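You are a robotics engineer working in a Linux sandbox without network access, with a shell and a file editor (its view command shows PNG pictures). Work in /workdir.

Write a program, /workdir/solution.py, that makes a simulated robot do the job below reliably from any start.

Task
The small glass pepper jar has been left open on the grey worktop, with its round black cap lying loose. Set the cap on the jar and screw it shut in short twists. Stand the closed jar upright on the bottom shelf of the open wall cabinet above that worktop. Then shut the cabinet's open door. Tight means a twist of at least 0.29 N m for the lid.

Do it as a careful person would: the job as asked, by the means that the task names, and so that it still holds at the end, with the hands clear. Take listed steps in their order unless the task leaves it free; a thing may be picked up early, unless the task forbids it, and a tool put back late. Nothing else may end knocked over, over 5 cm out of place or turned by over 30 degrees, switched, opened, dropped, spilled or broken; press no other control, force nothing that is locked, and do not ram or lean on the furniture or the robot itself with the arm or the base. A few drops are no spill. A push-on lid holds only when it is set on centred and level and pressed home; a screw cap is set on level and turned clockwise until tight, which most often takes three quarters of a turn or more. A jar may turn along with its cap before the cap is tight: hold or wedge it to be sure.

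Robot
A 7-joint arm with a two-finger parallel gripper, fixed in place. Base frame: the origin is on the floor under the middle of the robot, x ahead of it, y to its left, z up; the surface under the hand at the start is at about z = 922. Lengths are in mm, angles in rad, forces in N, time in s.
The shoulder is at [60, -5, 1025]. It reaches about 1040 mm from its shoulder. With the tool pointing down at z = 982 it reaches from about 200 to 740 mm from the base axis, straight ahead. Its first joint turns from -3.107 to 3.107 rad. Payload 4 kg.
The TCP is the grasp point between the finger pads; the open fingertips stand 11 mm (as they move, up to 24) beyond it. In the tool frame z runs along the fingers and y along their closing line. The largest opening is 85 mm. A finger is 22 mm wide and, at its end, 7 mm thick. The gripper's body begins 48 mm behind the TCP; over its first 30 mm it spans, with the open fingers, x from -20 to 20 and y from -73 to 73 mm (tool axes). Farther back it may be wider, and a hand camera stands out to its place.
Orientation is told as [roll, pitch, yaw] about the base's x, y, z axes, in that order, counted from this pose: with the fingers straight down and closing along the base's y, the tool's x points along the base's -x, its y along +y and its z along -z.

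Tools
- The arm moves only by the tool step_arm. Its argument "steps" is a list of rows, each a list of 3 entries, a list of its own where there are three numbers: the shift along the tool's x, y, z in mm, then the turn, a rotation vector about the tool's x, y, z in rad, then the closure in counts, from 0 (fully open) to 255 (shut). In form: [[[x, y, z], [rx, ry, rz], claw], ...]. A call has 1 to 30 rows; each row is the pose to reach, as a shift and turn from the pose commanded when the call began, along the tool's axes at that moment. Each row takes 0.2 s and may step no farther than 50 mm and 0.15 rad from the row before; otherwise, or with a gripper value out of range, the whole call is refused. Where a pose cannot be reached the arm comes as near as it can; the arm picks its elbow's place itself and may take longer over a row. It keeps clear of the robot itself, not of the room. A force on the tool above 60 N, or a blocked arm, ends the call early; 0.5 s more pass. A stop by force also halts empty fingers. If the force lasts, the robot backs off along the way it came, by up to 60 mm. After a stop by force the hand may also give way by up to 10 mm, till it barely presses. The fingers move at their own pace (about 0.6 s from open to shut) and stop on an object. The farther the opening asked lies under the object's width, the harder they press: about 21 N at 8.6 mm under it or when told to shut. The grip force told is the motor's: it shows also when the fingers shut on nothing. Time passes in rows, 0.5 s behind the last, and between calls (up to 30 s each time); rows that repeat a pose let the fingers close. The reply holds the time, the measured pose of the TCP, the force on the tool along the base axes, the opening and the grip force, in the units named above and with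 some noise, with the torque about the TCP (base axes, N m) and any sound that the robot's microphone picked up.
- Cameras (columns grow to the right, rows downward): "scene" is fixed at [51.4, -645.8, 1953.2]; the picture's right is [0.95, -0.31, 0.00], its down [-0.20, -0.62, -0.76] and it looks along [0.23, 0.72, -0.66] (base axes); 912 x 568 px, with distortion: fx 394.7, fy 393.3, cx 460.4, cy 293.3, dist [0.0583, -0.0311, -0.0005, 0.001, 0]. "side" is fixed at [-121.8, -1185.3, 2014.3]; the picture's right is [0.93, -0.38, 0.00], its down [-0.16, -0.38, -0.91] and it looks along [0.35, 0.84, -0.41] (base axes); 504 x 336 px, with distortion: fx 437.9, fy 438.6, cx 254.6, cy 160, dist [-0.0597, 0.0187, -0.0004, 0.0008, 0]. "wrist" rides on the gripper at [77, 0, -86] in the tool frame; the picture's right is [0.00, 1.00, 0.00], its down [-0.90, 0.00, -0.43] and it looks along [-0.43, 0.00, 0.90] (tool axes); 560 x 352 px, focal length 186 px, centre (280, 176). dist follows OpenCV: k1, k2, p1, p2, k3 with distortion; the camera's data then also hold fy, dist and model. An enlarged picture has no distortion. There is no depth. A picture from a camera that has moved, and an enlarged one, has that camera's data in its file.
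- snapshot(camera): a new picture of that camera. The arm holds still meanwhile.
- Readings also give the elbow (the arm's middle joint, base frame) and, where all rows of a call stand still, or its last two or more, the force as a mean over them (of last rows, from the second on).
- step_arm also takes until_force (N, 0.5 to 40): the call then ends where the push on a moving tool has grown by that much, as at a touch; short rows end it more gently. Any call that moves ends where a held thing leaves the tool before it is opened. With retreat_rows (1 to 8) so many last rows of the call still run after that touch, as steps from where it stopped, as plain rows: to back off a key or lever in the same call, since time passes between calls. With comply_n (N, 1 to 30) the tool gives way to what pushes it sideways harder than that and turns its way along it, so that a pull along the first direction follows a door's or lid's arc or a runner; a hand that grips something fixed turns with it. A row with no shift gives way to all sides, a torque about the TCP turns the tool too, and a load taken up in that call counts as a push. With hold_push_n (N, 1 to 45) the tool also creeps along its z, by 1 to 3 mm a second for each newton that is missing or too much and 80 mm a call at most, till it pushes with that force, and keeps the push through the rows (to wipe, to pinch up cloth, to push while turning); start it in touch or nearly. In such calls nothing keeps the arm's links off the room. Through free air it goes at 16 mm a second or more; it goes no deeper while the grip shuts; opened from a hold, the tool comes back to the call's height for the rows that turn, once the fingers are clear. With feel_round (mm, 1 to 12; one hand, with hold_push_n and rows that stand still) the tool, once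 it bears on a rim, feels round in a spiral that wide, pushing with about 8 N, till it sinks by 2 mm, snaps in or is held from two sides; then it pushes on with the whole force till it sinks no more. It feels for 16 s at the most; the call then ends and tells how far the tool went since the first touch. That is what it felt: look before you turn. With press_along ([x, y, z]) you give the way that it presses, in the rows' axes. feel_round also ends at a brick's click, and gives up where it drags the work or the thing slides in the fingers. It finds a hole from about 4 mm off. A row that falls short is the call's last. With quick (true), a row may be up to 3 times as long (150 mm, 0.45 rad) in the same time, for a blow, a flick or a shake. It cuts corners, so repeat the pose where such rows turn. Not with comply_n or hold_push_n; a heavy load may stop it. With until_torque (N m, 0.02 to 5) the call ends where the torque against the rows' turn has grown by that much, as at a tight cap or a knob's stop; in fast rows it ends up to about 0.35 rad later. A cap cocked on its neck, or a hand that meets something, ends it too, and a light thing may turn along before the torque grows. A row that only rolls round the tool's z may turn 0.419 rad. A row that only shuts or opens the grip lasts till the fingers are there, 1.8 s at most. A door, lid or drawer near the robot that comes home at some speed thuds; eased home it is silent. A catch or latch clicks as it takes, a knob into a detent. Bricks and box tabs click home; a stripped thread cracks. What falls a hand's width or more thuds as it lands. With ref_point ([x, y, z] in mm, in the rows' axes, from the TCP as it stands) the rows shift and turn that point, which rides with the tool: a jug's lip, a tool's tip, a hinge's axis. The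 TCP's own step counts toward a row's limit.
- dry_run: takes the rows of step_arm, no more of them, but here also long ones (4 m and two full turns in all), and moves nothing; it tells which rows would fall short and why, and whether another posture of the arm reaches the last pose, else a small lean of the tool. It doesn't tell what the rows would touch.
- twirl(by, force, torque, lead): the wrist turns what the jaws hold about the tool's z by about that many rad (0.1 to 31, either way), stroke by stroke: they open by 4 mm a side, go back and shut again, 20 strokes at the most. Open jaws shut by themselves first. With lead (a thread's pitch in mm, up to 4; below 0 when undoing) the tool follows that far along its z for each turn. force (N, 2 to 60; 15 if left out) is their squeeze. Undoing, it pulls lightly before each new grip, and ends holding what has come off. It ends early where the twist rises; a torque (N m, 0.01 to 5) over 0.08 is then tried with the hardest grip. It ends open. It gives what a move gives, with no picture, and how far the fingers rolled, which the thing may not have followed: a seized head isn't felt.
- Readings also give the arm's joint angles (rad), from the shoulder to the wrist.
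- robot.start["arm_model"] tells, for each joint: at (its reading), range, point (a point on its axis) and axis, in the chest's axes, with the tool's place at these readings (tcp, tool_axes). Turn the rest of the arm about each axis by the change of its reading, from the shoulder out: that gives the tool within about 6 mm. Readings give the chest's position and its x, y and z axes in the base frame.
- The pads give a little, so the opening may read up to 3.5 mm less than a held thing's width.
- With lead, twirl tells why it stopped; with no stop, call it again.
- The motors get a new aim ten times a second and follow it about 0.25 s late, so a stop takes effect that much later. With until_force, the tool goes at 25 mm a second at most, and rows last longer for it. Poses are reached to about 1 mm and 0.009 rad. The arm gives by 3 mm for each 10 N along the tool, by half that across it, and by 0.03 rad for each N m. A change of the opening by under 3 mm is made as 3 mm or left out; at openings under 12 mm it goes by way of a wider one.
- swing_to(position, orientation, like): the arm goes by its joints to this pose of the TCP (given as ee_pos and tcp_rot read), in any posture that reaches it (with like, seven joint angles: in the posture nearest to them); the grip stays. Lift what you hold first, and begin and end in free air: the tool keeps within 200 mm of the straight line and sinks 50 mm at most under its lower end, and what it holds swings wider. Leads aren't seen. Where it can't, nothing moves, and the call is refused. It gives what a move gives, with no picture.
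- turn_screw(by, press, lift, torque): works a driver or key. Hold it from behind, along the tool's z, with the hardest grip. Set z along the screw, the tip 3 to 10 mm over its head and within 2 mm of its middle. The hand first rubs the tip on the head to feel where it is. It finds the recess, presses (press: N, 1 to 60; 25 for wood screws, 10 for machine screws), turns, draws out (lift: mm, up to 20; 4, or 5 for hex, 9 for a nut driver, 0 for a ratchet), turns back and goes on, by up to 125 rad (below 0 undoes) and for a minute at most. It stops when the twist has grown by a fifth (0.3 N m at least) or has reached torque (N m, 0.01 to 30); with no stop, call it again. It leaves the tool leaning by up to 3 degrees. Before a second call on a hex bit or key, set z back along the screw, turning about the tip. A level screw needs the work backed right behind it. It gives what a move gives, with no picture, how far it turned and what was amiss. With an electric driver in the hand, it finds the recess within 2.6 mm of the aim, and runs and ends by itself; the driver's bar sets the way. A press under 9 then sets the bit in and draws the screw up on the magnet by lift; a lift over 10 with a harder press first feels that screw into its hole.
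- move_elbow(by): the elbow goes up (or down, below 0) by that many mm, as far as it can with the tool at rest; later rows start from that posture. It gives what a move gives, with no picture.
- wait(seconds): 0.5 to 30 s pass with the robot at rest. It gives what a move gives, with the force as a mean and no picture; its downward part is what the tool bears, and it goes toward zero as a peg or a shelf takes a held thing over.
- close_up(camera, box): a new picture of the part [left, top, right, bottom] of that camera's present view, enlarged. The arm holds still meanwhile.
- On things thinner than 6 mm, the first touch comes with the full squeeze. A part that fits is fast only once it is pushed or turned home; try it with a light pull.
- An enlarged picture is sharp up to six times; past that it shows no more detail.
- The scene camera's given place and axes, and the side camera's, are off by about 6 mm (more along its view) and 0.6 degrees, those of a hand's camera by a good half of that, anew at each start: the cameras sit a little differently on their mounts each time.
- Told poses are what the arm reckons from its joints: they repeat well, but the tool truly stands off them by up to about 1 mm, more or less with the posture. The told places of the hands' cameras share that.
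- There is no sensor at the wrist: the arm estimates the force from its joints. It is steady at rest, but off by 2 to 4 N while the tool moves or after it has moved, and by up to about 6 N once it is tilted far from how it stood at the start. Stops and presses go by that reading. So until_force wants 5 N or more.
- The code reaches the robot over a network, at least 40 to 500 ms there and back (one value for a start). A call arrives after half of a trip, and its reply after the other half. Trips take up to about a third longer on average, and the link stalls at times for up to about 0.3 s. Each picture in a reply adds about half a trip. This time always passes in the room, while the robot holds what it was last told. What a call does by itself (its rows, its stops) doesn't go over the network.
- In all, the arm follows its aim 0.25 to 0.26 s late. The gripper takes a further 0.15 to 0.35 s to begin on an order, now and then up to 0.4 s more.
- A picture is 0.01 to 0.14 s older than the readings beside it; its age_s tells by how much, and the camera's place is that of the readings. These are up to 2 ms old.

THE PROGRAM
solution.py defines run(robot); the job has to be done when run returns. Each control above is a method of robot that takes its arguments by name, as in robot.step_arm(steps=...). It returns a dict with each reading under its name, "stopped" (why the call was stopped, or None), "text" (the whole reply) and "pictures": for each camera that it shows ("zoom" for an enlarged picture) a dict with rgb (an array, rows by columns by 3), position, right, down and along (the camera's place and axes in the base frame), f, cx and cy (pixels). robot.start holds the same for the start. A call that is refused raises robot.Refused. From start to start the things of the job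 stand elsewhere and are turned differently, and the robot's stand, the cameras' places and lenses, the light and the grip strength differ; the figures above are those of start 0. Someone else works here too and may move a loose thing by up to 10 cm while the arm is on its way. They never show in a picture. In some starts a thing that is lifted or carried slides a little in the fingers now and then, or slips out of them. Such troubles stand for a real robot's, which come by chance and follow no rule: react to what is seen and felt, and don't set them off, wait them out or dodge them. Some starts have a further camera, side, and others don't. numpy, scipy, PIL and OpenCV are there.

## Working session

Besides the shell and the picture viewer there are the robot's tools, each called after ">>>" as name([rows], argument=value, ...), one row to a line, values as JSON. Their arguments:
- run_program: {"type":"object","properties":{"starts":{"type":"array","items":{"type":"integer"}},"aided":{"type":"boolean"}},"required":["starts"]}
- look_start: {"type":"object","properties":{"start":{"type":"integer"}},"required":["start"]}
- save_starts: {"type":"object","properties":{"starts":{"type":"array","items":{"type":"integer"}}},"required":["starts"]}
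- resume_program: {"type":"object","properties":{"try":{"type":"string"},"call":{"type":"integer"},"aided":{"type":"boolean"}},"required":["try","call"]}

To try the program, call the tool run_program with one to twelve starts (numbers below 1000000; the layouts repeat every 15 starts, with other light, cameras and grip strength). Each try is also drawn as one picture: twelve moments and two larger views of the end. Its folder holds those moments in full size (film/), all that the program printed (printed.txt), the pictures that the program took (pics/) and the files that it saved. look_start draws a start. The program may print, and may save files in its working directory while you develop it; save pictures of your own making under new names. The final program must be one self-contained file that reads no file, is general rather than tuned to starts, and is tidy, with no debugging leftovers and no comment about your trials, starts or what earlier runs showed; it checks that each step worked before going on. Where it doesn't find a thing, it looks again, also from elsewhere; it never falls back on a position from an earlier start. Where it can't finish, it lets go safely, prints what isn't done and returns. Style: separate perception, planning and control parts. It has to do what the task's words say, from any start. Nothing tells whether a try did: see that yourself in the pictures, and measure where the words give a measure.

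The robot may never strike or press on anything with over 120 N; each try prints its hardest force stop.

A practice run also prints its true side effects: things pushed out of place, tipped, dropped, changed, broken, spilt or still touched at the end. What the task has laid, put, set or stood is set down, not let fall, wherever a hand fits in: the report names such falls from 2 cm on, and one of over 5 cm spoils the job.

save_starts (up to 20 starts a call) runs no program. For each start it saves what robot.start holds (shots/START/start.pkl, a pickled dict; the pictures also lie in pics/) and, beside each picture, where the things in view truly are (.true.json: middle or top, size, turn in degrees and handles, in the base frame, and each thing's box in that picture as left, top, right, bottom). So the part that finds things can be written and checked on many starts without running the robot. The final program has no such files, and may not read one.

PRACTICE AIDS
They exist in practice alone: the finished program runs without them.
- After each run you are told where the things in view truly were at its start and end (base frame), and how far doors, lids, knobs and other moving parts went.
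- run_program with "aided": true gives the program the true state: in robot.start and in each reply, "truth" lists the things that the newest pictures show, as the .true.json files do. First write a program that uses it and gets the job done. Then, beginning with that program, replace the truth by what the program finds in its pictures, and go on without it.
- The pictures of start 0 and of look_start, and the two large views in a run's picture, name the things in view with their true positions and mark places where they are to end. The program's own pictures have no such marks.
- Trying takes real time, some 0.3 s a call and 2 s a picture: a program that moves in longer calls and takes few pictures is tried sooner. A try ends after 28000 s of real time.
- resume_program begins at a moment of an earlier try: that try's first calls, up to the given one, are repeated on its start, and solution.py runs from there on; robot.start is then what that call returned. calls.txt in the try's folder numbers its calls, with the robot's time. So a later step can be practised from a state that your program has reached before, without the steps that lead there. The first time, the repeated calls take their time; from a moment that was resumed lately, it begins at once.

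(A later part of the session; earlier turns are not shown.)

```bash
cd /workdir && ls runs | tail -5 && sed -n '/def press_palm/,/# ---- the cabinet/p' src/p4_job.py && sed -n '/def bear_down/,/def set_down/p' src/p3_control.py && grep -B4 'Trouble: stopped in row 1' runs/043_start30[368]/log.txt | cut -c1-200
```

```text
043_start309
043_start311
044_start310
045_start310
046_start311
    def press_palm(self, azimuth):
        """Lay the palm on the cap and press the jar to the worktop, so that it is held there."""
        hand = self.hand
        hand.move(top_down(self.jar, RIM_Z + HOVER, azimuth))
        self.follow_jar()
        hand.move(top_down(self.jar, PALM_Z + 25, azimuth), 25)
        hand.settle(top_down(self.jar, PALM_Z + 7, azimuth))
        touched = hand.feel(-14 * UP)
        for _ in range(14):
            if touched and hand.force[2] < HOLD_DOWN - 6:
                hand.bear_down(HOLD_DOWN)
        print("  palm at", hand.pose.pos[2], hand.force)
        if not touched or abs(hand.pose.pos[2] - PALM_Z) > 6:
            self.lift_palm()
            self.stage = Stage.CAPPED
            raise Trouble("the cap is not down on the jar")

    def lift_palm(self):
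        hand = self.hand
        hand.ease_off()
        print("  eased", hand.pose.pos, hand.force, np.degrees(np.cross(hand.pose.rot[:, 2], -UP)))
        hand.move(Pose(at_height(hand.pose.pos, RIM_Z + HOVER), hand.pose.rot), 30)

    def tighten_cap(self):
        """Short twists with the palm, till the cap is felt to bear the asked twist."""
        hand, azimuth = self.hand, self.radial(self.jar) + 0.5
        self.begin([[top_down(self.jar, z, azimuth) for z in (RIM_Z + HOVER, PALM_Z)]])
        for _ in range(1):
            self.press_palm(azimuth)
            twists = []
            for count in range(14):
                hand.bear_down(HOLD_DOWN, spin=0.08)
                if count >= 5:
                    twists.append(hand.fading_twist())
            print("  twist", np.median(twists).round(3), np.array(twists), hand.force)
            self.lift_palm()
            self.tight = 1.14 * np.median(twists) >= TIGHT
            if self.tight:
                break
        self.stage = Stage.TIGHTENED

    # ---- the cabinet
    def bear_down(self, push, spin=0.0):
        """One small step toward a level tool that pushes straight down with this force."""
        rot = self.pose.rot
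        shift = 0.09 * rot.T @ at_height(self.force, 0)
        shift[2] += np.clip(0.3 * (push - self.force[2]), -3, 4.5)
        self.step([(shift, 0.7 * rot.T @ np.cross(rot[:, 2], -UP) + [0, 0, spin])], pressing=True)

    def fading_twist(self):
        """A lower bound of the twist about the vertical that the last step has ended with.

        The moment's reading has an offset. At rest the twist creeps away, and the offset stays.
        """
        before = self.reading["moment"][2]
        self.reading = self.robot.wait(seconds=5)
        return before - self.reading["moment"][2]

    def ease_off(self):
        """Take the push off, and all that the arm has given by, while the tool stays put."""
        self.move(self.pose, 6)

    def set_down(self, depth):
runs/043_start303/log.txt-107 next_step/tighten_cap/fading_twist t 217.6 p [487.7, -356.0, 975.5] F [-0.9, 1.0, 56.9] M [-0.32, -0.12, 0.04] w 85.1 0.1 q [-0.62  0.64  0.14  1.18 -0.09  1.33 -0.07]  m
runs/043_start303/log.txt-108 next_step/tighten_cap/bear_down t 218.6 p [487.5, -356.1, 975.6] F [2.4, 0.8, 56.4] M [-0.1, 0.24, 0.26] w 85.1 0.1 q [-0.61  0.64  0.16  1.18 -0.1   1.33 -0.13]  
runs/043_start303/log.txt-109 next_step/tighten_cap/fading_twist t 224.5 p [487.5, -356.1, 975.5] F [2.4, 1.1, 56.3] M [-0.13, 0.23, 0.01] w 85.1 0.0 q [-0.61  0.64  0.16  1.18 -0.1   1.33 -0.14]  mea
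runs/043_start303/log.txt-110 next_step/tighten_cap/bear_down t 225.9 p [488.1, -356.7, 976.4] F [-1.3, 2.7, 4.8] M [-0.36, -0.09, 0.04] w 84.9 0.1 q [-0.6   0.64  0.18  1.18 -0.11  1.33 -0.2 ]  stops
runs/043_start303/log.txt:# Trouble: stopped in row 1: the force on the tool passed its limit at 60 N (the readings are from after the stop); the commanded pose is now the measured one
--
runs/043_start303/log.txt-147 next_step/tighten_cap/fading_twist t 295.9 p [488.8, -355.1, 975.3] F [1.7, 2.4, 56.2] M [-0.36, 0.3, -0.03] w 85.1 0.1 q [-0.63  0.65  0.12  1.17 -0.07  1.33 -0.16]  mea
runs/043_start303/log.txt-148 next_step/tighten_cap/bear_down t 296.9 p [488.8, -355.1, 975.3] F [-1.0, 0.9, 56.8] M [-0.31, 0.11, 0.25] w 85.1 0.0 q [-0.62  0.64  0.14  1.18 -0.09  1.32 -0.22]  stops
runs/043_start303/log.txt-149 next_step/tighten_cap/fading_twist t 302.9 p [488.8, -355.1, 975.3] F [-0.9, 1.2, 57.1] M [-0.33, 0.12, -0.03] w 85.1 0.0 q [-0.62  0.64  0.14  1.18 -0.09  1.32 -0.23]  m
runs/043_start303/log.txt-150 next_step/tighten_cap/bear_down t 304.1 p [489.1, -355.4, 976.3] F [-0.1, 2.6, 1.8] M [-0.27, 0.16, -0.05] w 84.9 0.1 q [-0.62  0.64  0.15  1.18 -0.1   1.33 -0.28]  stops
runs/043_start303/log.txt:# Trouble: stopped in row 1: the force on the tool passed its limit at 60 N (the readings are from after the stop); the commanded pose is now the measured one
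--
runs/043_start306/log.txt-91 tighten_cap/press_palm/bear_down t 172.7 p [612.5, -6.9, 976.7] F [-5.4, -1.0, 52.9] M [0.07, -0.31, -0.03] w 85.2 0.0 q [-0.09  0.65 -0.14  1.18  0.09  1.33  0.44]  
runs/043_start306/log.txt-#   palm at 976.7 [-5.4 -1.  52.9]
runs/043_start306/log.txt-92 next_step/tighten_cap/bear_down t 173.7 p [613.0, -7.0, 976.7] F [-4.6, -1.9, 55.2] M [0.33, -0.13, 0.19] w 85.2 0.1 q [-0.08  0.64 -0.13  1.19  0.08  1.32  0.38]  
runs/043_start306/log.txt-93 next_step/tighten_cap/bear_down t 175.0 p [614.4, -7.4, 977.4] F [-0.8, -1.5, 4.2] M [0.31, -0.16, -0.01] w 85.2 0.0 q [-0.07  0.64 -0.11  1.18  0.07  1.33  0.32]  stops s
runs/043_start306/log.txt:# Trouble: stopped in row 1: the force on the tool passed its limit at 60 N (the readings are from after the stop); the commanded pose is now the measured one
--
runs/043_start308/log.txt-92 next_step/tighten_cap/bear_down t 163.4 p [594.7, -128.0, 975.0] F [-6.6, 1.3, 55.7] M [0.21, -0.17, 0.08] w 85.1 0.1 q [-0.24  0.63  0.    1.21 -0.    1.3   0.44]  
runs/043_start308/log.txt-93 next_step/tighten_cap/bear_down t 164.3 p [595.1, -127.8, 975.0] F [-3.3, 2.3, 55.2] M [0.12, 0.12, 0.13] w 85.1 0.0 q [-0.23  0.63  0.02  1.21 -0.01  1.3   0.36]  
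runs/043_start308/log.txt-94 next_step/tighten_cap/bear_down t 165.3 p [595.1, -127.6, 974.8] F [-2.6, 1.8, 55.1] M [0.08, 0.17, 0.13] w 85.1 0.1 q [-0.21  0.63  0.04  1.2  -0.02  1.31  0.29]  
runs/043_start308/log.txt-95 next_step/tighten_cap/bear_down t 166.5 p [596.5, -128.4, 975.9] F [0.2, 0.3, 3.8] M [-0.05, 0.29, -0.04] w 85.1 0.0 q [-0.21  0.63  0.06  1.2  -0.04  1.31  0.23]  stops s
runs/043_start308/log.txt:# Trouble: stopped in row 1: the force on the tool passed its limit at 60 N (the readings are from after the stop); the commanded pose is now the measured one
```

```bash
cd /workdir && wc -l src/*.py && cat dev/mk.sh && cat src/p0_common.py && cat src/p3_control.py
```

```text
  118 src/p0_common.py
   80 src/p1a_view.py
  101 src/p1b_kitchen.py
  134 src/p1c_things.py
  168 src/p1d_eyes.py
  425 src/p2_planning.py
  135 src/p3_control.py
  404 src/p4_job.py
 1565 total
cd /workdir
case $1 in
dev) cat src/p[0-9]*.py dev/aid.py $2 > solution.py;;
final) cat src/p[0-9]*.py | grep -v '^ *print("  ' > solution.py;;
esac
python3 -c "import solution"; date
"""Cap the pepper jar, stand it in the wall cabinet and shut the cabinet's door.

The file has four parts: geometry, perception, planning and control. Lengths are in mm, angles
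in rad. The furniture is described in a kitchen frame (origin under the hinge of the open door,
x into the cabinet, y to the left); where that frame lies, and where the jar and the cap are,
is found in the pictures.
"""
from collections import namedtuple
from enum import IntEnum
from functools import cached_property

import cv2
import numpy as np
from scipy import ndimage, optimize
from scipy.sparse import csr_matrix
from scipy.sparse.csgraph import dijkstra
from scipy.spatial.distance import cdist
from scipy.spatial.transform import Rotation

# ======================================================================================
# Geometry
# ======================================================================================

WORKTOP_Z = 922.0
WORKTOP_FRONT, WORKTOP_BACK, WORKTOP_LEFT, WORKTOP_RIGHT = -345.0, 290.0, 8.0, -1175.0
CABINET_Z, SHELF_Z = 1368.0, 1382.0
SHELF_PLACE = np.array([100.0, -290.0, SHELF_Z])
DOOR_WIDTH, DOOR_THICKNESS, DOOR_TOP = 554.0, 18.0, 2128.0

JAR_RADIUS, JAR_HEIGHT = 21.5, 100.0
CAP_RADIUS, CAP_HEIGHT = 19.5, 18.0
CLOSED_HEIGHT = 104.0
PALM_DEPTH = 49.0
CAP_IN_HAND = np.array([0.0, 0.0, 24.0])

UP = np.array([0.0, 0.0, 1.0])
TOOL_AT_ZERO = np.diag([-1.0, 1.0, -1.0])

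Pose = namedtuple("Pose", "pos rot")


class Trouble(Exception):
    """A step did not work."""


def turn(vector):
    return Rotation.from_rotvec(vector).as_matrix()


def turn_between(rot_a, rot_b):
    """Rotation vector from one orientation to another, in the axes of the first."""
    return Rotation.from_matrix(rot_a.T @ rot_b).as_rotvec()


def heading(angle):
    return np.array([np.cos(angle), np.sin(angle), 0.0])


def bearing(vector):
    return float(np.arctan2(vector[1], vector[0]))


def at_height(place, z):
    return np.array([place[0], place[1], z], float)


def tool_rot(azimuth, dip):
    """Fingers toward the azimuth and dipped below level, closing sideways, camera on top."""
    ahead = heading(azimuth)
    z = np.cos(dip) * ahead - np.sin(dip) * UP
    x = np.sin(dip) * ahead + np.cos(dip) * UP
    return np.column_stack([x, np.cross(z, x), z])


def top_down(place, z, azimuth):
    return Pose(at_height(place, z), tool_rot(azimuth, np.pi / 2))


def shifted(pose, shift):
    return Pose(pose.pos + shift, pose.rot)


def between(start, goal, share):
    return Pose(start.pos + share * (goal.pos - start.pos),
                start.rot @ turn(share * turn_between(start.rot, goal.rot)))


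def straight_line(start, goal, step, angle_step):
    """Evenly spaced poses after the start, up to the goal."""
    shift, spin = goal.pos - start.pos, turn_between(start.rot, goal.rot)
    count = int(max(np.linalg.norm(shift) / step, np.linalg.norm(spin) / angle_step)) + 1
    return [between(start, goal, k / count) for k in range(1, count + 1)]


class Kitchen:
    """Where the kitchen frame lies in the base frame, and how far the door stands open."""

    def __init__(self, x, y, yaw, door=np.pi / 2):
        self.door = door
        self.place(x, y, yaw)

    def place(self, x, y, yaw):
        self.origin, self.yaw, self.rot = np.array([x, y, 0.0]), yaw, turn(yaw * UP)

    def to_base(self, points):
        return np.asarray(points, float) @ self.rot.T + self.origin

    def from_base(self, points):
        return (np.asarray(points, float) - self.origin) @ self.rot


def door_points(angle, points):
    """Kitchen coordinates of points given as (from the hinge, out of the outer face, z)."""
    along = [-np.sin(angle), -np.cos(angle), 0.0]
    out = [-np.cos(angle), np.sin(angle), 0.0]
    return np.asarray(points, float) @ np.array([along, out, UP])


# ======================================================================================
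# Control
# ======================================================================================

OPEN, WIDE_OF_CAP, SHUT = 0, 75, 255
TOUCH = 6.0
STILL = (np.zeros(3), np.zeros(3))


class Hand:
    """The robot's controls, in terms of poses in the base frame."""

    def __init__(self, robot):
        self.robot, self.reading, self.claw = robot, robot.start, OPEN
        self.aim, self.clicks = self.pose, 0

    @property
    def pose(self):
        rot = Rotation.from_euler("xyz", self.reading["tcp_rot"]).as_matrix() @ TOOL_AT_ZERO
        return Pose(np.array(self.reading["ee_pos"], float), rot)

    @property
    def posture(self):
        return np.array(self.reading["joint angles"], float)

    @property
    def width(self):
        return self.reading["gripper_width"]

    @property
    def force(self):
        return np.array(self.reading["ft_force"], float)

    def step(self, rows, pressing=False, **options):
        """Run rows of (shift, turn) in the tool's axes. Tells whether an asked stop came.

        The aim is the pose commanded. It is near the measured one, unless the tool is pressing.
        """
        steps = [[*np.array(row, float).tolist(), self.claw] for row in rows]
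        self.reading = self.robot.step_arm(steps=steps, **options)
        why = self.reading["stopped"]
        self.clicks += "click" in self.reading["text"]
        shift, spin = rows[-1]
        aim = Pose(self.aim.pos + self.aim.rot @ shift, self.aim.rot @ turn(spin))
        if why or (not pressing and np.linalg.norm(self.pose.pos - aim.pos) > 2.5):
            aim = self.pose
        self.aim = aim if pressing else between(aim, self.pose, 0.2)
        if why and "asked" not in why:
            raise Trouble(why)
        return bool(why)

    def through(self, poses, **options):
        here = self.aim
        return self.step([(here.rot.T @ (pose.pos - here.pos), turn_between(here.rot, pose.rot))
                          for pose in poses], **options)

    def move(self, goal, pace=45.0):
        """Go straight to a pose, starting and ending gently. The pace is in mm a row."""
        here = self.aim
        shift, spin = goal.pos - here.pos, turn_between(here.rot, goal.rot)
        count = int(1.5 * max(np.linalg.norm(shift) / pace, np.linalg.norm(spin) / 0.14)) + 1
        share = np.arange(1, count + 1) / count
        poses = [between(here, goal, k ** 2 * (3 - 2 * k)) for k in share]
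        for first in range(0, count, 30):
            self.through(poses[first:first + 30])

    def settle(self, goal):
        """Go to a pose and correct what is left of the error."""
        self.move(goal)
        for _ in range(3):
            if (np.linalg.norm(self.aim.pos - goal.pos) < 0.3
                    and np.linalg.norm(turn_between(self.aim.rot, goal.rot)) < 0.005):
                break
            self.move(goal)

    def feel(self, shift, force=TOUCH, pace=3.0):
        """Go slowly by a shift until something is touched. Tells whether it was."""
        here = self.aim
        pace = max(pace, np.linalg.norm(shift) / 29)
        return self.through(straight_line(here, shifted(here, shift), pace, 1), until_force=force)

    def bear_down(self, push, spin=0.0):
        """One small step toward a level tool that pushes straight down with this force."""
        rot = self.pose.rot
        shift = 0.09 * rot.T @ at_height(self.force, 0)
        shift[2] += np.clip(0.3 * (push - self.force[2]), -3, 4.5)
        self.step([(shift, 0.7 * rot.T @ np.cross(rot[:, 2], -UP) + [0, 0, spin])], pressing=True)

    def fading_twist(self):
        """A lower bound of the twist about the vertical that the last step has ended with.

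        The moment's reading has an offset. At rest the twist creeps away, and the offset stays.
        """
        before = self.reading["moment"][2]
        self.reading = self.robot.wait(seconds=5)
        return before - self.reading["moment"][2]

    def ease_off(self):
        """Take the push off, and all that the arm has given by, while the tool stays put."""
        self.move(self.pose, 6)

    def set_down(self, depth):
        """Lower what is held, by this much at most, till it bears twice at one height. Let go."""
        lowest, touches = self.pose.pos[2] - depth, [np.inf]
        while len(touches) < 3 or touches[-2] - touches[-1] > 2:
            if not self.feel((lowest - self.pose.pos[2]) * UP, pace=2):
                raise Trouble("what is held found nothing to stand on")
            touches.append(self.pose.pos[2])
        self.grip(OPEN)

    def grip(self, claw):
        self.claw = claw
        self.step([STILL] * 2)

    def holds(self, radius, leeway=3.0):
        """Whether the fingers are shut on a thing of this radius."""
        def fits():
            return self.claw == SHUT and abs(self.width - (2 * radius - 0.5)) < leeway

        if fits() and self.reading["grip_force"] < 8:
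            self.step([STILL])
        return fits()

    def swing(self, posture, pose):
        angles = Rotation.from_matrix(pose.rot @ TOOL_AT_ZERO).as_euler("xyz")
        self.reading = self.robot.swing_to(position=pose.pos.tolist(), orientation=angles.tolist(),
                                           like=posture.tolist())
        self.aim = between(pose, self.pose, 0.3)
        if self.reading["stopped"] or np.linalg.norm(self.pose.pos - pose.pos) > 15:
            raise Trouble(self.reading["stopped"] or "a swing fell short")

    def move_elbow(self, by):
        self.reading = self.robot.move_elbow(by=float(by))
        if self.reading["stopped"]:
            raise Trouble(self.reading["stopped"])
```

```bash
cd /workdir && cat src/p4_job.py
```

```text
TIGHT = 0.29
HOLD_DOWN = 57.0
PALM_Z = WORKTOP_Z + CLOSED_HEIGHT - PALM_DEPTH


class Stage(IntEnum):
    """How far the job has come."""
    OPEN, CAPPED, SCREWED, TIGHTENED, AT_SHELF, SHELVED, DONE = range(7)


def index_of(chosen, options):
    return [option is chosen for option in options].index(True)


class Job:
    """The steps of the job. Each raises Trouble if it finds that it did not work."""

    def __init__(self, robot):
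        self.hand, self.eyes, self.arm = Hand(robot), Eyes(robot), Kinematics(robot.start)
        self.kitchen = self.planner = None
        self.jar = self.cap = self.lying_yaw = None
        self.stage, self.tight, self.upset = Stage.OPEN, False, False
        self.way_back = []

    # ---- getting about

    def look(self):
        return self.eyes.look(self.hand.width)

    def radial(self, place):
        return bearing(place - self.arm.shoulder[:2])

    def swing_part(self, goal, halvings=2):
        """One straight swing of the joints. If it is refused: its halves, and at last rows."""
        start = self.hand.posture
        try:
            self.hand.swing(goal, self.arm.pose(goal))
        except self.hand.robot.Refused:
            if halvings:
                self.swing_part((start + goal) / 2, halvings - 1)
                self.swing_part(goal, halvings - 1)
            else:
                self.hand.move(self.arm.pose(goal))

    def swing(self, goal):
        """Take the empty hand to a posture along a free route, anew if the arm strays from it."""
        for _ in range(5):
            start = self.hand.posture
            for posture in in_parts([start] + self.planner.route(start, goal)):
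                self.swing_part(posture)
                if np.abs(self.hand.posture - posture).max() > 0.4:
                    break
            else:
                return
        raise Trouble("the arm does not keep to its route")

    def begin(self, options, things=(), doors=None):
        """Choose one of these lists of poses and go to its first pose."""
        poses, posture = self.planner.choose(options, self.hand.posture, things, doors)
        self.swing(self.planner.raise_elbow(posture[None], poses[0], things)[0][0])
        drop = self.arm.elbow_room(np.array([posture, self.hand.posture])) @ [1, -1]
        if drop < -15:
            self.hand.move_elbow(drop)
        return poses

    def grasp(self, radius):
        self.hand.grip(SHUT)
        self.way_back = []
        if not self.hand.holds(radius):
            raise Trouble("the fingers have missed their hold")

    def carry(self, goal, radius, pace=30):
        """Move what is held, see that it is still there, and note the way back."""
        self.hand.move(goal, pace)
        if not self.hand.holds(radius):
            raise Trouble("what was held has slipped")
        self.way_back.append(goal)

    def withdraw(self):
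        """Put back what is still held, let go, and back out to where the arm can swing."""
        hand = self.hand
        if hand.holds((CAP_RADIUS + JAR_RADIUS) / 2, leeway=5.0):
            while self.way_back:
                hand.move(self.way_back.pop(), 25)
            hand.set_down(hand.pose.pos[2] - WORKTOP_Z - 12)
        hand.grip(OPEN)
        for pose in way_out(self.kitchen, hand.pose) if self.kitchen else ():
            hand.move(pose, 25)
        self.upset = False

    # ---- finding things

    @property
    def jar_shape(self):
        return OPEN_JAR if self.stage == Stage.OPEN else CLOSED_JAR

    def find_kitchen(self):
        """Find the worktop and the cabinet, if need be with the hand's camera turned."""
        hand, first = self.hand, self.hand.pose
        for spin in (0, 0.9, -0.9):
            hand.move(Pose(first.pos, turn(spin * UP) @ first.rot))
            self.kitchen = self.eyes.find_kitchen(self.look(), self.arm.joints(hand.posture))
            if self.kitchen:
                self.planner = Planner(self.arm, self.kitchen)
                return
        raise Trouble("the worktop and the cabinet were not found")

    def survey(self):
        """Find the jar and the loose cap, from one viewpoint after another."""
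        jar = cap = None
        for y, dip in SURVEYS:
            poses = self.begin([[survey_pose(self.kitchen, y + aside, dip) for aside in (0, step)]
                                for step in (130, -130)])
            view = self.look()
            self.eyes.refine_kitchen(view)
            if self.stage == Stage.OPEN:
                self.eyes.refine_door(self.arm.joints(self.hand.posture))
                seen = self.eyes.spot(view, OPEN_JAR)
            else:
                self.hand.move(poses[1])
                seen, self.lying_yaw = self.eyes.spot_closed_jar([view, self.look()])
            jar = jar if seen is None else seen
            if cap is None and self.stage < Stage.SCREWED and self.lying_yaw is None:
                cap = self.eyes.spot(view, CAP, jar=jar)
                if cap is not None:
                    self.stage = Stage.OPEN
                elif seen is not None and self.eyes.cap_on_jar(view, jar):
                    self.stage = Stage.CAPPED
            print("  survey", jar, cap, self.kitchen.origin, self.kitchen.yaw, self.stage)
            if jar is not None and (cap is not None or self.stage != Stage.OPEN):
                self.jar, self.cap = jar, cap
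                return
        raise Trouble("the jar was not found" if jar is None else "the cap was not found")

    def follow_jar(self):
        """Look at the jar again for its exact place."""
        before, self.jar = self.jar, self.eyes.locate_jar(self.look(), self.jar_shape, self.jar)
        if np.linalg.norm(self.jar - before) > 25:
            raise Trouble("the jar has moved")

    # ---- the jar on the worktop

    def take_jar(self, approach):
        """Close in on the standing jar, looking before each move, and grip it by its side."""
        hand = self.hand
        seen = self.eyes.spot(self.look(), self.jar_shape, self.jar)
        if seen is not None and np.linalg.norm(seen - self.jar) > 25:
            raise Trouble("the jar has moved")
        hand.move(approach[1])
        self.follow_jar()
        hand.move(Pose(at_height(self.jar, approach[2].pos[2]), approach[2].rot), 20)
        self.grasp(JAR_RADIUS)

    def leave_jar(self, depth, retreat):
        """Stand the held jar on the worktop and take the hand away."""
        self.hand.set_down(depth)
        self.jar = self.hand.pose.pos[:2]
        for pose in retreat:
            self.hand.move(pose, 25)

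    def bring_jar(self):
        """Move the jar, just over the worktop, to where the arm can work on it from above."""
        things = [] if self.cap is None else [(self.cap, CAP_RADIUS, CAP_HEIGHT)]
        spots = work_spots(self.planner, self.jar, self.cap)
        poses = self.begin(carry_options(self.planner, self.jar, spots), things)
        self.take_jar(poses[:3])
        self.carry(shifted(self.hand.pose, 7 * UP), JAR_RADIUS, 5)
        self.carry(shifted(poses[3], 7 * UP), JAR_RADIUS, 20)
        self.leave_jar(25, poses[4:])

    def stand_jar_up(self):
        """Take the closed jar that has fallen over, and stand it on the worktop."""
        dips = (0.25, 0.12, 0.0)
        options = [lying_approach(self.jar, self.lying_yaw, dip) for dip in dips]
        dip = dips[index_of(self.begin(options), options)]
        jar, yaw = self.eyes.locate_lying_jar(self.look(), self.jar)
        if np.linalg.norm(jar - self.jar) > 25 or np.cos(yaw - self.lying_yaw) < 0.9:
            raise Trouble("the jar has moved")
        _, grip, lifted = lying_approach(jar, yaw, dip)
        self.hand.move(shifted(grip, 50 * UP))
        self.hand.move(grip, 15)
        self.grasp(JAR_RADIUS)
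        self.carry(lifted, JAR_RADIUS)
        poses = self.begin(standing_options(self.planner, work_spots(self.planner, jar, None), dip))
        self.way_back = []
        self.carry(poses[1], JAR_RADIUS)
        self.leave_jar(45, poses[3:])
        self.jar = self.lying_yaw = None

    # ---- the cap

    def take_cap(self):
        """Look at the cap from several sides on the way down to it, and grip it."""
        hand = self.hand
        top, grip = WORKTOP_Z + CAP_HEIGHT, WORKTOP_Z + CAP_IN_HAND[2]
        options = [[top_down(self.cap, z, self.radial(self.cap) + aside)
                    for z in (top + HOVER + 30, grip)] for aside in (0, 0.7, -0.7, 1.4, -1.4)]
        poses = self.begin(options, [(self.jar, JAR_RADIUS, JAR_HEIGHT)])
        azimuth, views = bearing(poses[0].rot[:, 0]), []
        calibration = [] if self.eyes.calibrated else [(HOVER, 1.5), (HOVER, -1.5)]
        for height, aside in [(HOVER + 30, 0), *calibration, (45, 0)]:
            hand.move(top_down(self.cap, top + height, azimuth + aside))
            before, self.cap = self.cap, self.eyes.locate_cap(self.look(), self.cap, self.jar, views)
            if np.linalg.norm(self.cap - before) > 20:
                raise Trouble("the cap has moved")
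        hand.claw = WIDE_OF_CAP
        hand.settle(top_down(self.cap, grip, azimuth))
        self.grasp(CAP_RADIUS)

    def set_cap_on(self):
        """Carry the cap over the neck, see how it has slid in the fingers, and hook it on."""
        hand = self.hand
        as_taken = self.eyes.cap_in_hand(self.look(), hand.pose)
        self.carry(Pose(at_height(self.cap, RIM_Z + 65), hand.pose.rot), CAP_RADIUS)
        for _ in range(4):
            azimuth = self.radial(self.jar) + 0.5
            over = top_down(self.jar - 10 * heading(azimuth)[:2], RIM_Z + HOVER, azimuth)
            self.carry(over, CAP_RADIUS)
            view = self.look()
            slide = (self.eyes.cap_in_hand(view, hand.pose) - as_taken) * [1, 0, 1]
            mouth = CAP_IN_HAND + slide * (np.linalg.norm(slide) > 2.5)
            before, self.jar = self.jar, self.eyes.locate_jar(view, OPEN_JAR, self.jar)
            if np.linalg.norm(self.jar - before) > 15:
                if working_room(self.planner, self.jar[None], self.cap)[0] < -15:
                    raise Trouble("the jar has moved")
                continue
            poses = hooking_poses(self.jar, azimuth, mouth)
            hand.settle(poses[0])
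            touched = hand.through(poses[1:], until_force=10) or hand.feel(-20 * UP, pace=2)
            print("  hook", touched, hand.pose.pos[2], mouth)
            if touched and hand.holds(CAP_RADIUS) and hand.pose.pos[2] - mouth[2] < RIM_Z - 7:
                self.stage, self.cap, self.way_back = Stage.CAPPED, None, []
                return
            hand.move(shifted(hand.pose, 25 * UP), 10)
        raise Trouble("the cap does not sit on the neck")

    def spin_cap_down(self):
        """Short twists with the fingers, with a light push, till the jar turns along."""
        hand = self.hand
        if hand.claw != SHUT:
            azimuth = self.radial(self.jar) + 0.55
            self.begin([[top_down(self.jar, z, azimuth) for z in (RIM_Z + HOVER, RIM_Z)]])
            self.follow_jar()
        azimuth = self.radial(self.jar) + 0.55
        for _ in range(5):
            if hand.claw != SHUT:
                hand.claw = WIDE_OF_CAP
                hand.settle(top_down(self.jar, WORKTOP_Z + CLOSED_HEIGHT + 7, azimuth))
                self.grasp(CAP_RADIUS)
            twist = [(np.zeros(3), [0, 0, 0.14 * k]) for k in range(1, 9)]
            hand.step([STILL] * 2 + twist, hold_push_n=10)
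            hand.grip(WIDE_OF_CAP)
        hand.claw, self.stage = OPEN, Stage.SCREWED
        hand.move(top_down(self.jar, RIM_Z + HOVER, azimuth))

    def press_palm(self, azimuth):
        """Lay the palm on the cap and press the jar to the worktop, so that it is held there."""
        hand = self.hand
        hand.move(top_down(self.jar, RIM_Z + HOVER, azimuth))
        self.follow_jar()
        hand.move(top_down(self.jar, PALM_Z + 25, azimuth), 25)
        hand.settle(top_down(self.jar, PALM_Z + 7, azimuth))
        touched = hand.feel(-14 * UP)
        for _ in range(14):
            if touched and hand.force[2] < HOLD_DOWN - 6:
                hand.bear_down(HOLD_DOWN)
        print("  palm at", hand.pose.pos[2], hand.force)
        if not touched or abs(hand.pose.pos[2] - PALM_Z) > 6:
            self.lift_palm()
            self.stage = Stage.CAPPED
            raise Trouble("the cap is not down on the jar")

    def lift_palm(self):
        hand = self.hand
        hand.ease_off()
        print("  eased", hand.pose.pos, hand.force, np.degrees(np.cross(hand.pose.rot[:, 2], -UP)))
        hand.move(Pose(at_height(hand.pose.pos, RIM_Z + HOVER), hand.pose.rot), 30)

    def tighten_cap(self):
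        """Short twists with the palm, till the cap is felt to bear the asked twist."""
        hand, azimuth = self.hand, self.radial(self.jar) + 0.5
        self.begin([[top_down(self.jar, z, azimuth) for z in (RIM_Z + HOVER, PALM_Z)]])
        for _ in range(1):
            self.press_palm(azimuth)
            twists = []
            for count in range(14):
                hand.bear_down(HOLD_DOWN, spin=0.08)
                if count >= 5:
                    twists.append(hand.fading_twist())
            print("  twist", np.median(twists).round(3), np.array(twists), hand.force)
            self.lift_palm()
            self.tight = 1.14 * np.median(twists) >= TIGHT
            if self.tight:
                break
        self.stage = Stage.TIGHTENED

    # ---- the cabinet

    def shelve_jar(self):
        hand = self.hand
        poses = self.begin(shelving_options(self.planner, self.jar))
        self.take_jar(poses[:3])
        lifted, before, over, _ = poses[3:]
        self.carry(lifted, JAR_RADIUS)
        self.carry(before, JAR_RADIUS)
        print("  at shelf", self.look() is None)
        self.stage = Stage.AT_SHELF
        self.carry(over, JAR_RADIUS)
        hand.set_down(45)
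        hand.move(shifted(hand.pose, -90 * heading(self.kitchen.yaw)), 25)
        if self.eyes.jar_on_shelf(self.look()):
            self.stage = Stage.SHELVED
        self.withdraw()

    def look_on_shelf(self):
        """See whether the jar stands on the shelf. If not, it is sought on the worktop again."""
        for dip in (0.2, 0.0):
            self.begin([shelf_poses(self.kitchen, dip)[:1]])
            if self.eyes.jar_on_shelf(self.look()):
                self.stage = Stage.SHELVED
                return
        self.stage = Stage.TIGHTENED
        raise Trouble("the jar does not stand on the shelf")

    def shut_door(self):
        """Push the door round with the shut fingers, and press it home till its catch clicks."""
        hand, kitchen = self.hand, self.kitchen
        self.planner.worktop_empty = True
        self.eyes.refine_door(self.arm.joints(hand.posture))
        angles = list(np.linspace(kitchen.door, 0, 10))
        reaches = (390, 340, 290)
        options = [door_path(kitchen, angles, reach) for reach in reaches]
        hand.grip(SHUT)
        poses = self.begin(options, doors=angles[:1] * 2 + angles)
        reach = reaches[index_of(poses, options)]
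        clicks = hand.clicks
        hand.move(poses[1], 30)
        hand.move(door_pose(kitchen, angles[0], 20, reach), 15)
        for part in np.split(np.linspace(kitchen.door, 0.06, 72), 3):
            hand.through([door_pose(kitchen, angle, 0, reach) for angle in part])
            kitchen.door = part[-1]
        for force in (10, 20, 40):
            touched = hand.feel(45 * heading(kitchen.yaw), force, 2)
            ajar = (poses[-1].pos - hand.pose.pos) @ heading(kitchen.yaw)
            print("  door", touched, ajar, hand.clicks)
            if touched and hand.clicks > clicks:
                break
        hand.move(door_pose(kitchen, 0, 90, reach))
        seen_shut = self.eyes.door_is_shut(self.look())
        if not touched or not (hand.clicks > clicks or (seen_shut and ajar < 10)):
            raise Trouble("the door is not shut")
        self.stage = Stage.DONE

    # ---- the order of things

    def next_step(self):
        """Do what comes next, going by what is done so far."""
        if self.upset:
            self.withdraw()
        elif self.kitchen is None:
            self.find_kitchen()
        elif self.stage == Stage.SHELVED:
            self.shut_door()
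        elif self.stage == Stage.AT_SHELF:
            self.look_on_shelf()
        elif self.jar is None:
            self.survey()
        elif self.lying_yaw is not None:
            self.stand_jar_up()
        elif working_room(self.planner, self.jar[None], self.cap)[0] < -15 * (self.cap is None):
            self.bring_jar()
        elif self.stage == Stage.TIGHTENED:
            self.shelve_jar()
        elif self.stage == Stage.SCREWED:
            self.tighten_cap()
        elif self.stage == Stage.CAPPED:
            self.spin_cap_down()
        else:
            self.take_cap()
            self.set_cap_on()

    def undone(self):
        """What is left of the job, in words."""
        parts = [(self.stage >= Stage.CAPPED, "the cap is not on the jar"),
                 (self.tight, f"the cap has not been felt to bear {TIGHT} N m"),
                 (self.stage >= Stage.SHELVED, "the jar is not on the shelf"),
                 (self.stage == Stage.DONE, "the door is not shut")]
        return [words for done, words in parts if not done]


def run(robot):
    job, troubles = Job(robot), 0
    for _ in range(80):
        if job.stage == Stage.DONE or (troubles >= 10 and not job.upset) or troubles >= 14:
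            break
        try:
            job.next_step()
        except (Trouble, robot.Refused) as trouble:
            print("Trouble:", trouble)
            job.upset, job.jar, troubles = True, None, troubles + 1
    undone = job.undone()
    print("Not done: " + "; ".join(undone) + "." if undone else "The job is done.")
```

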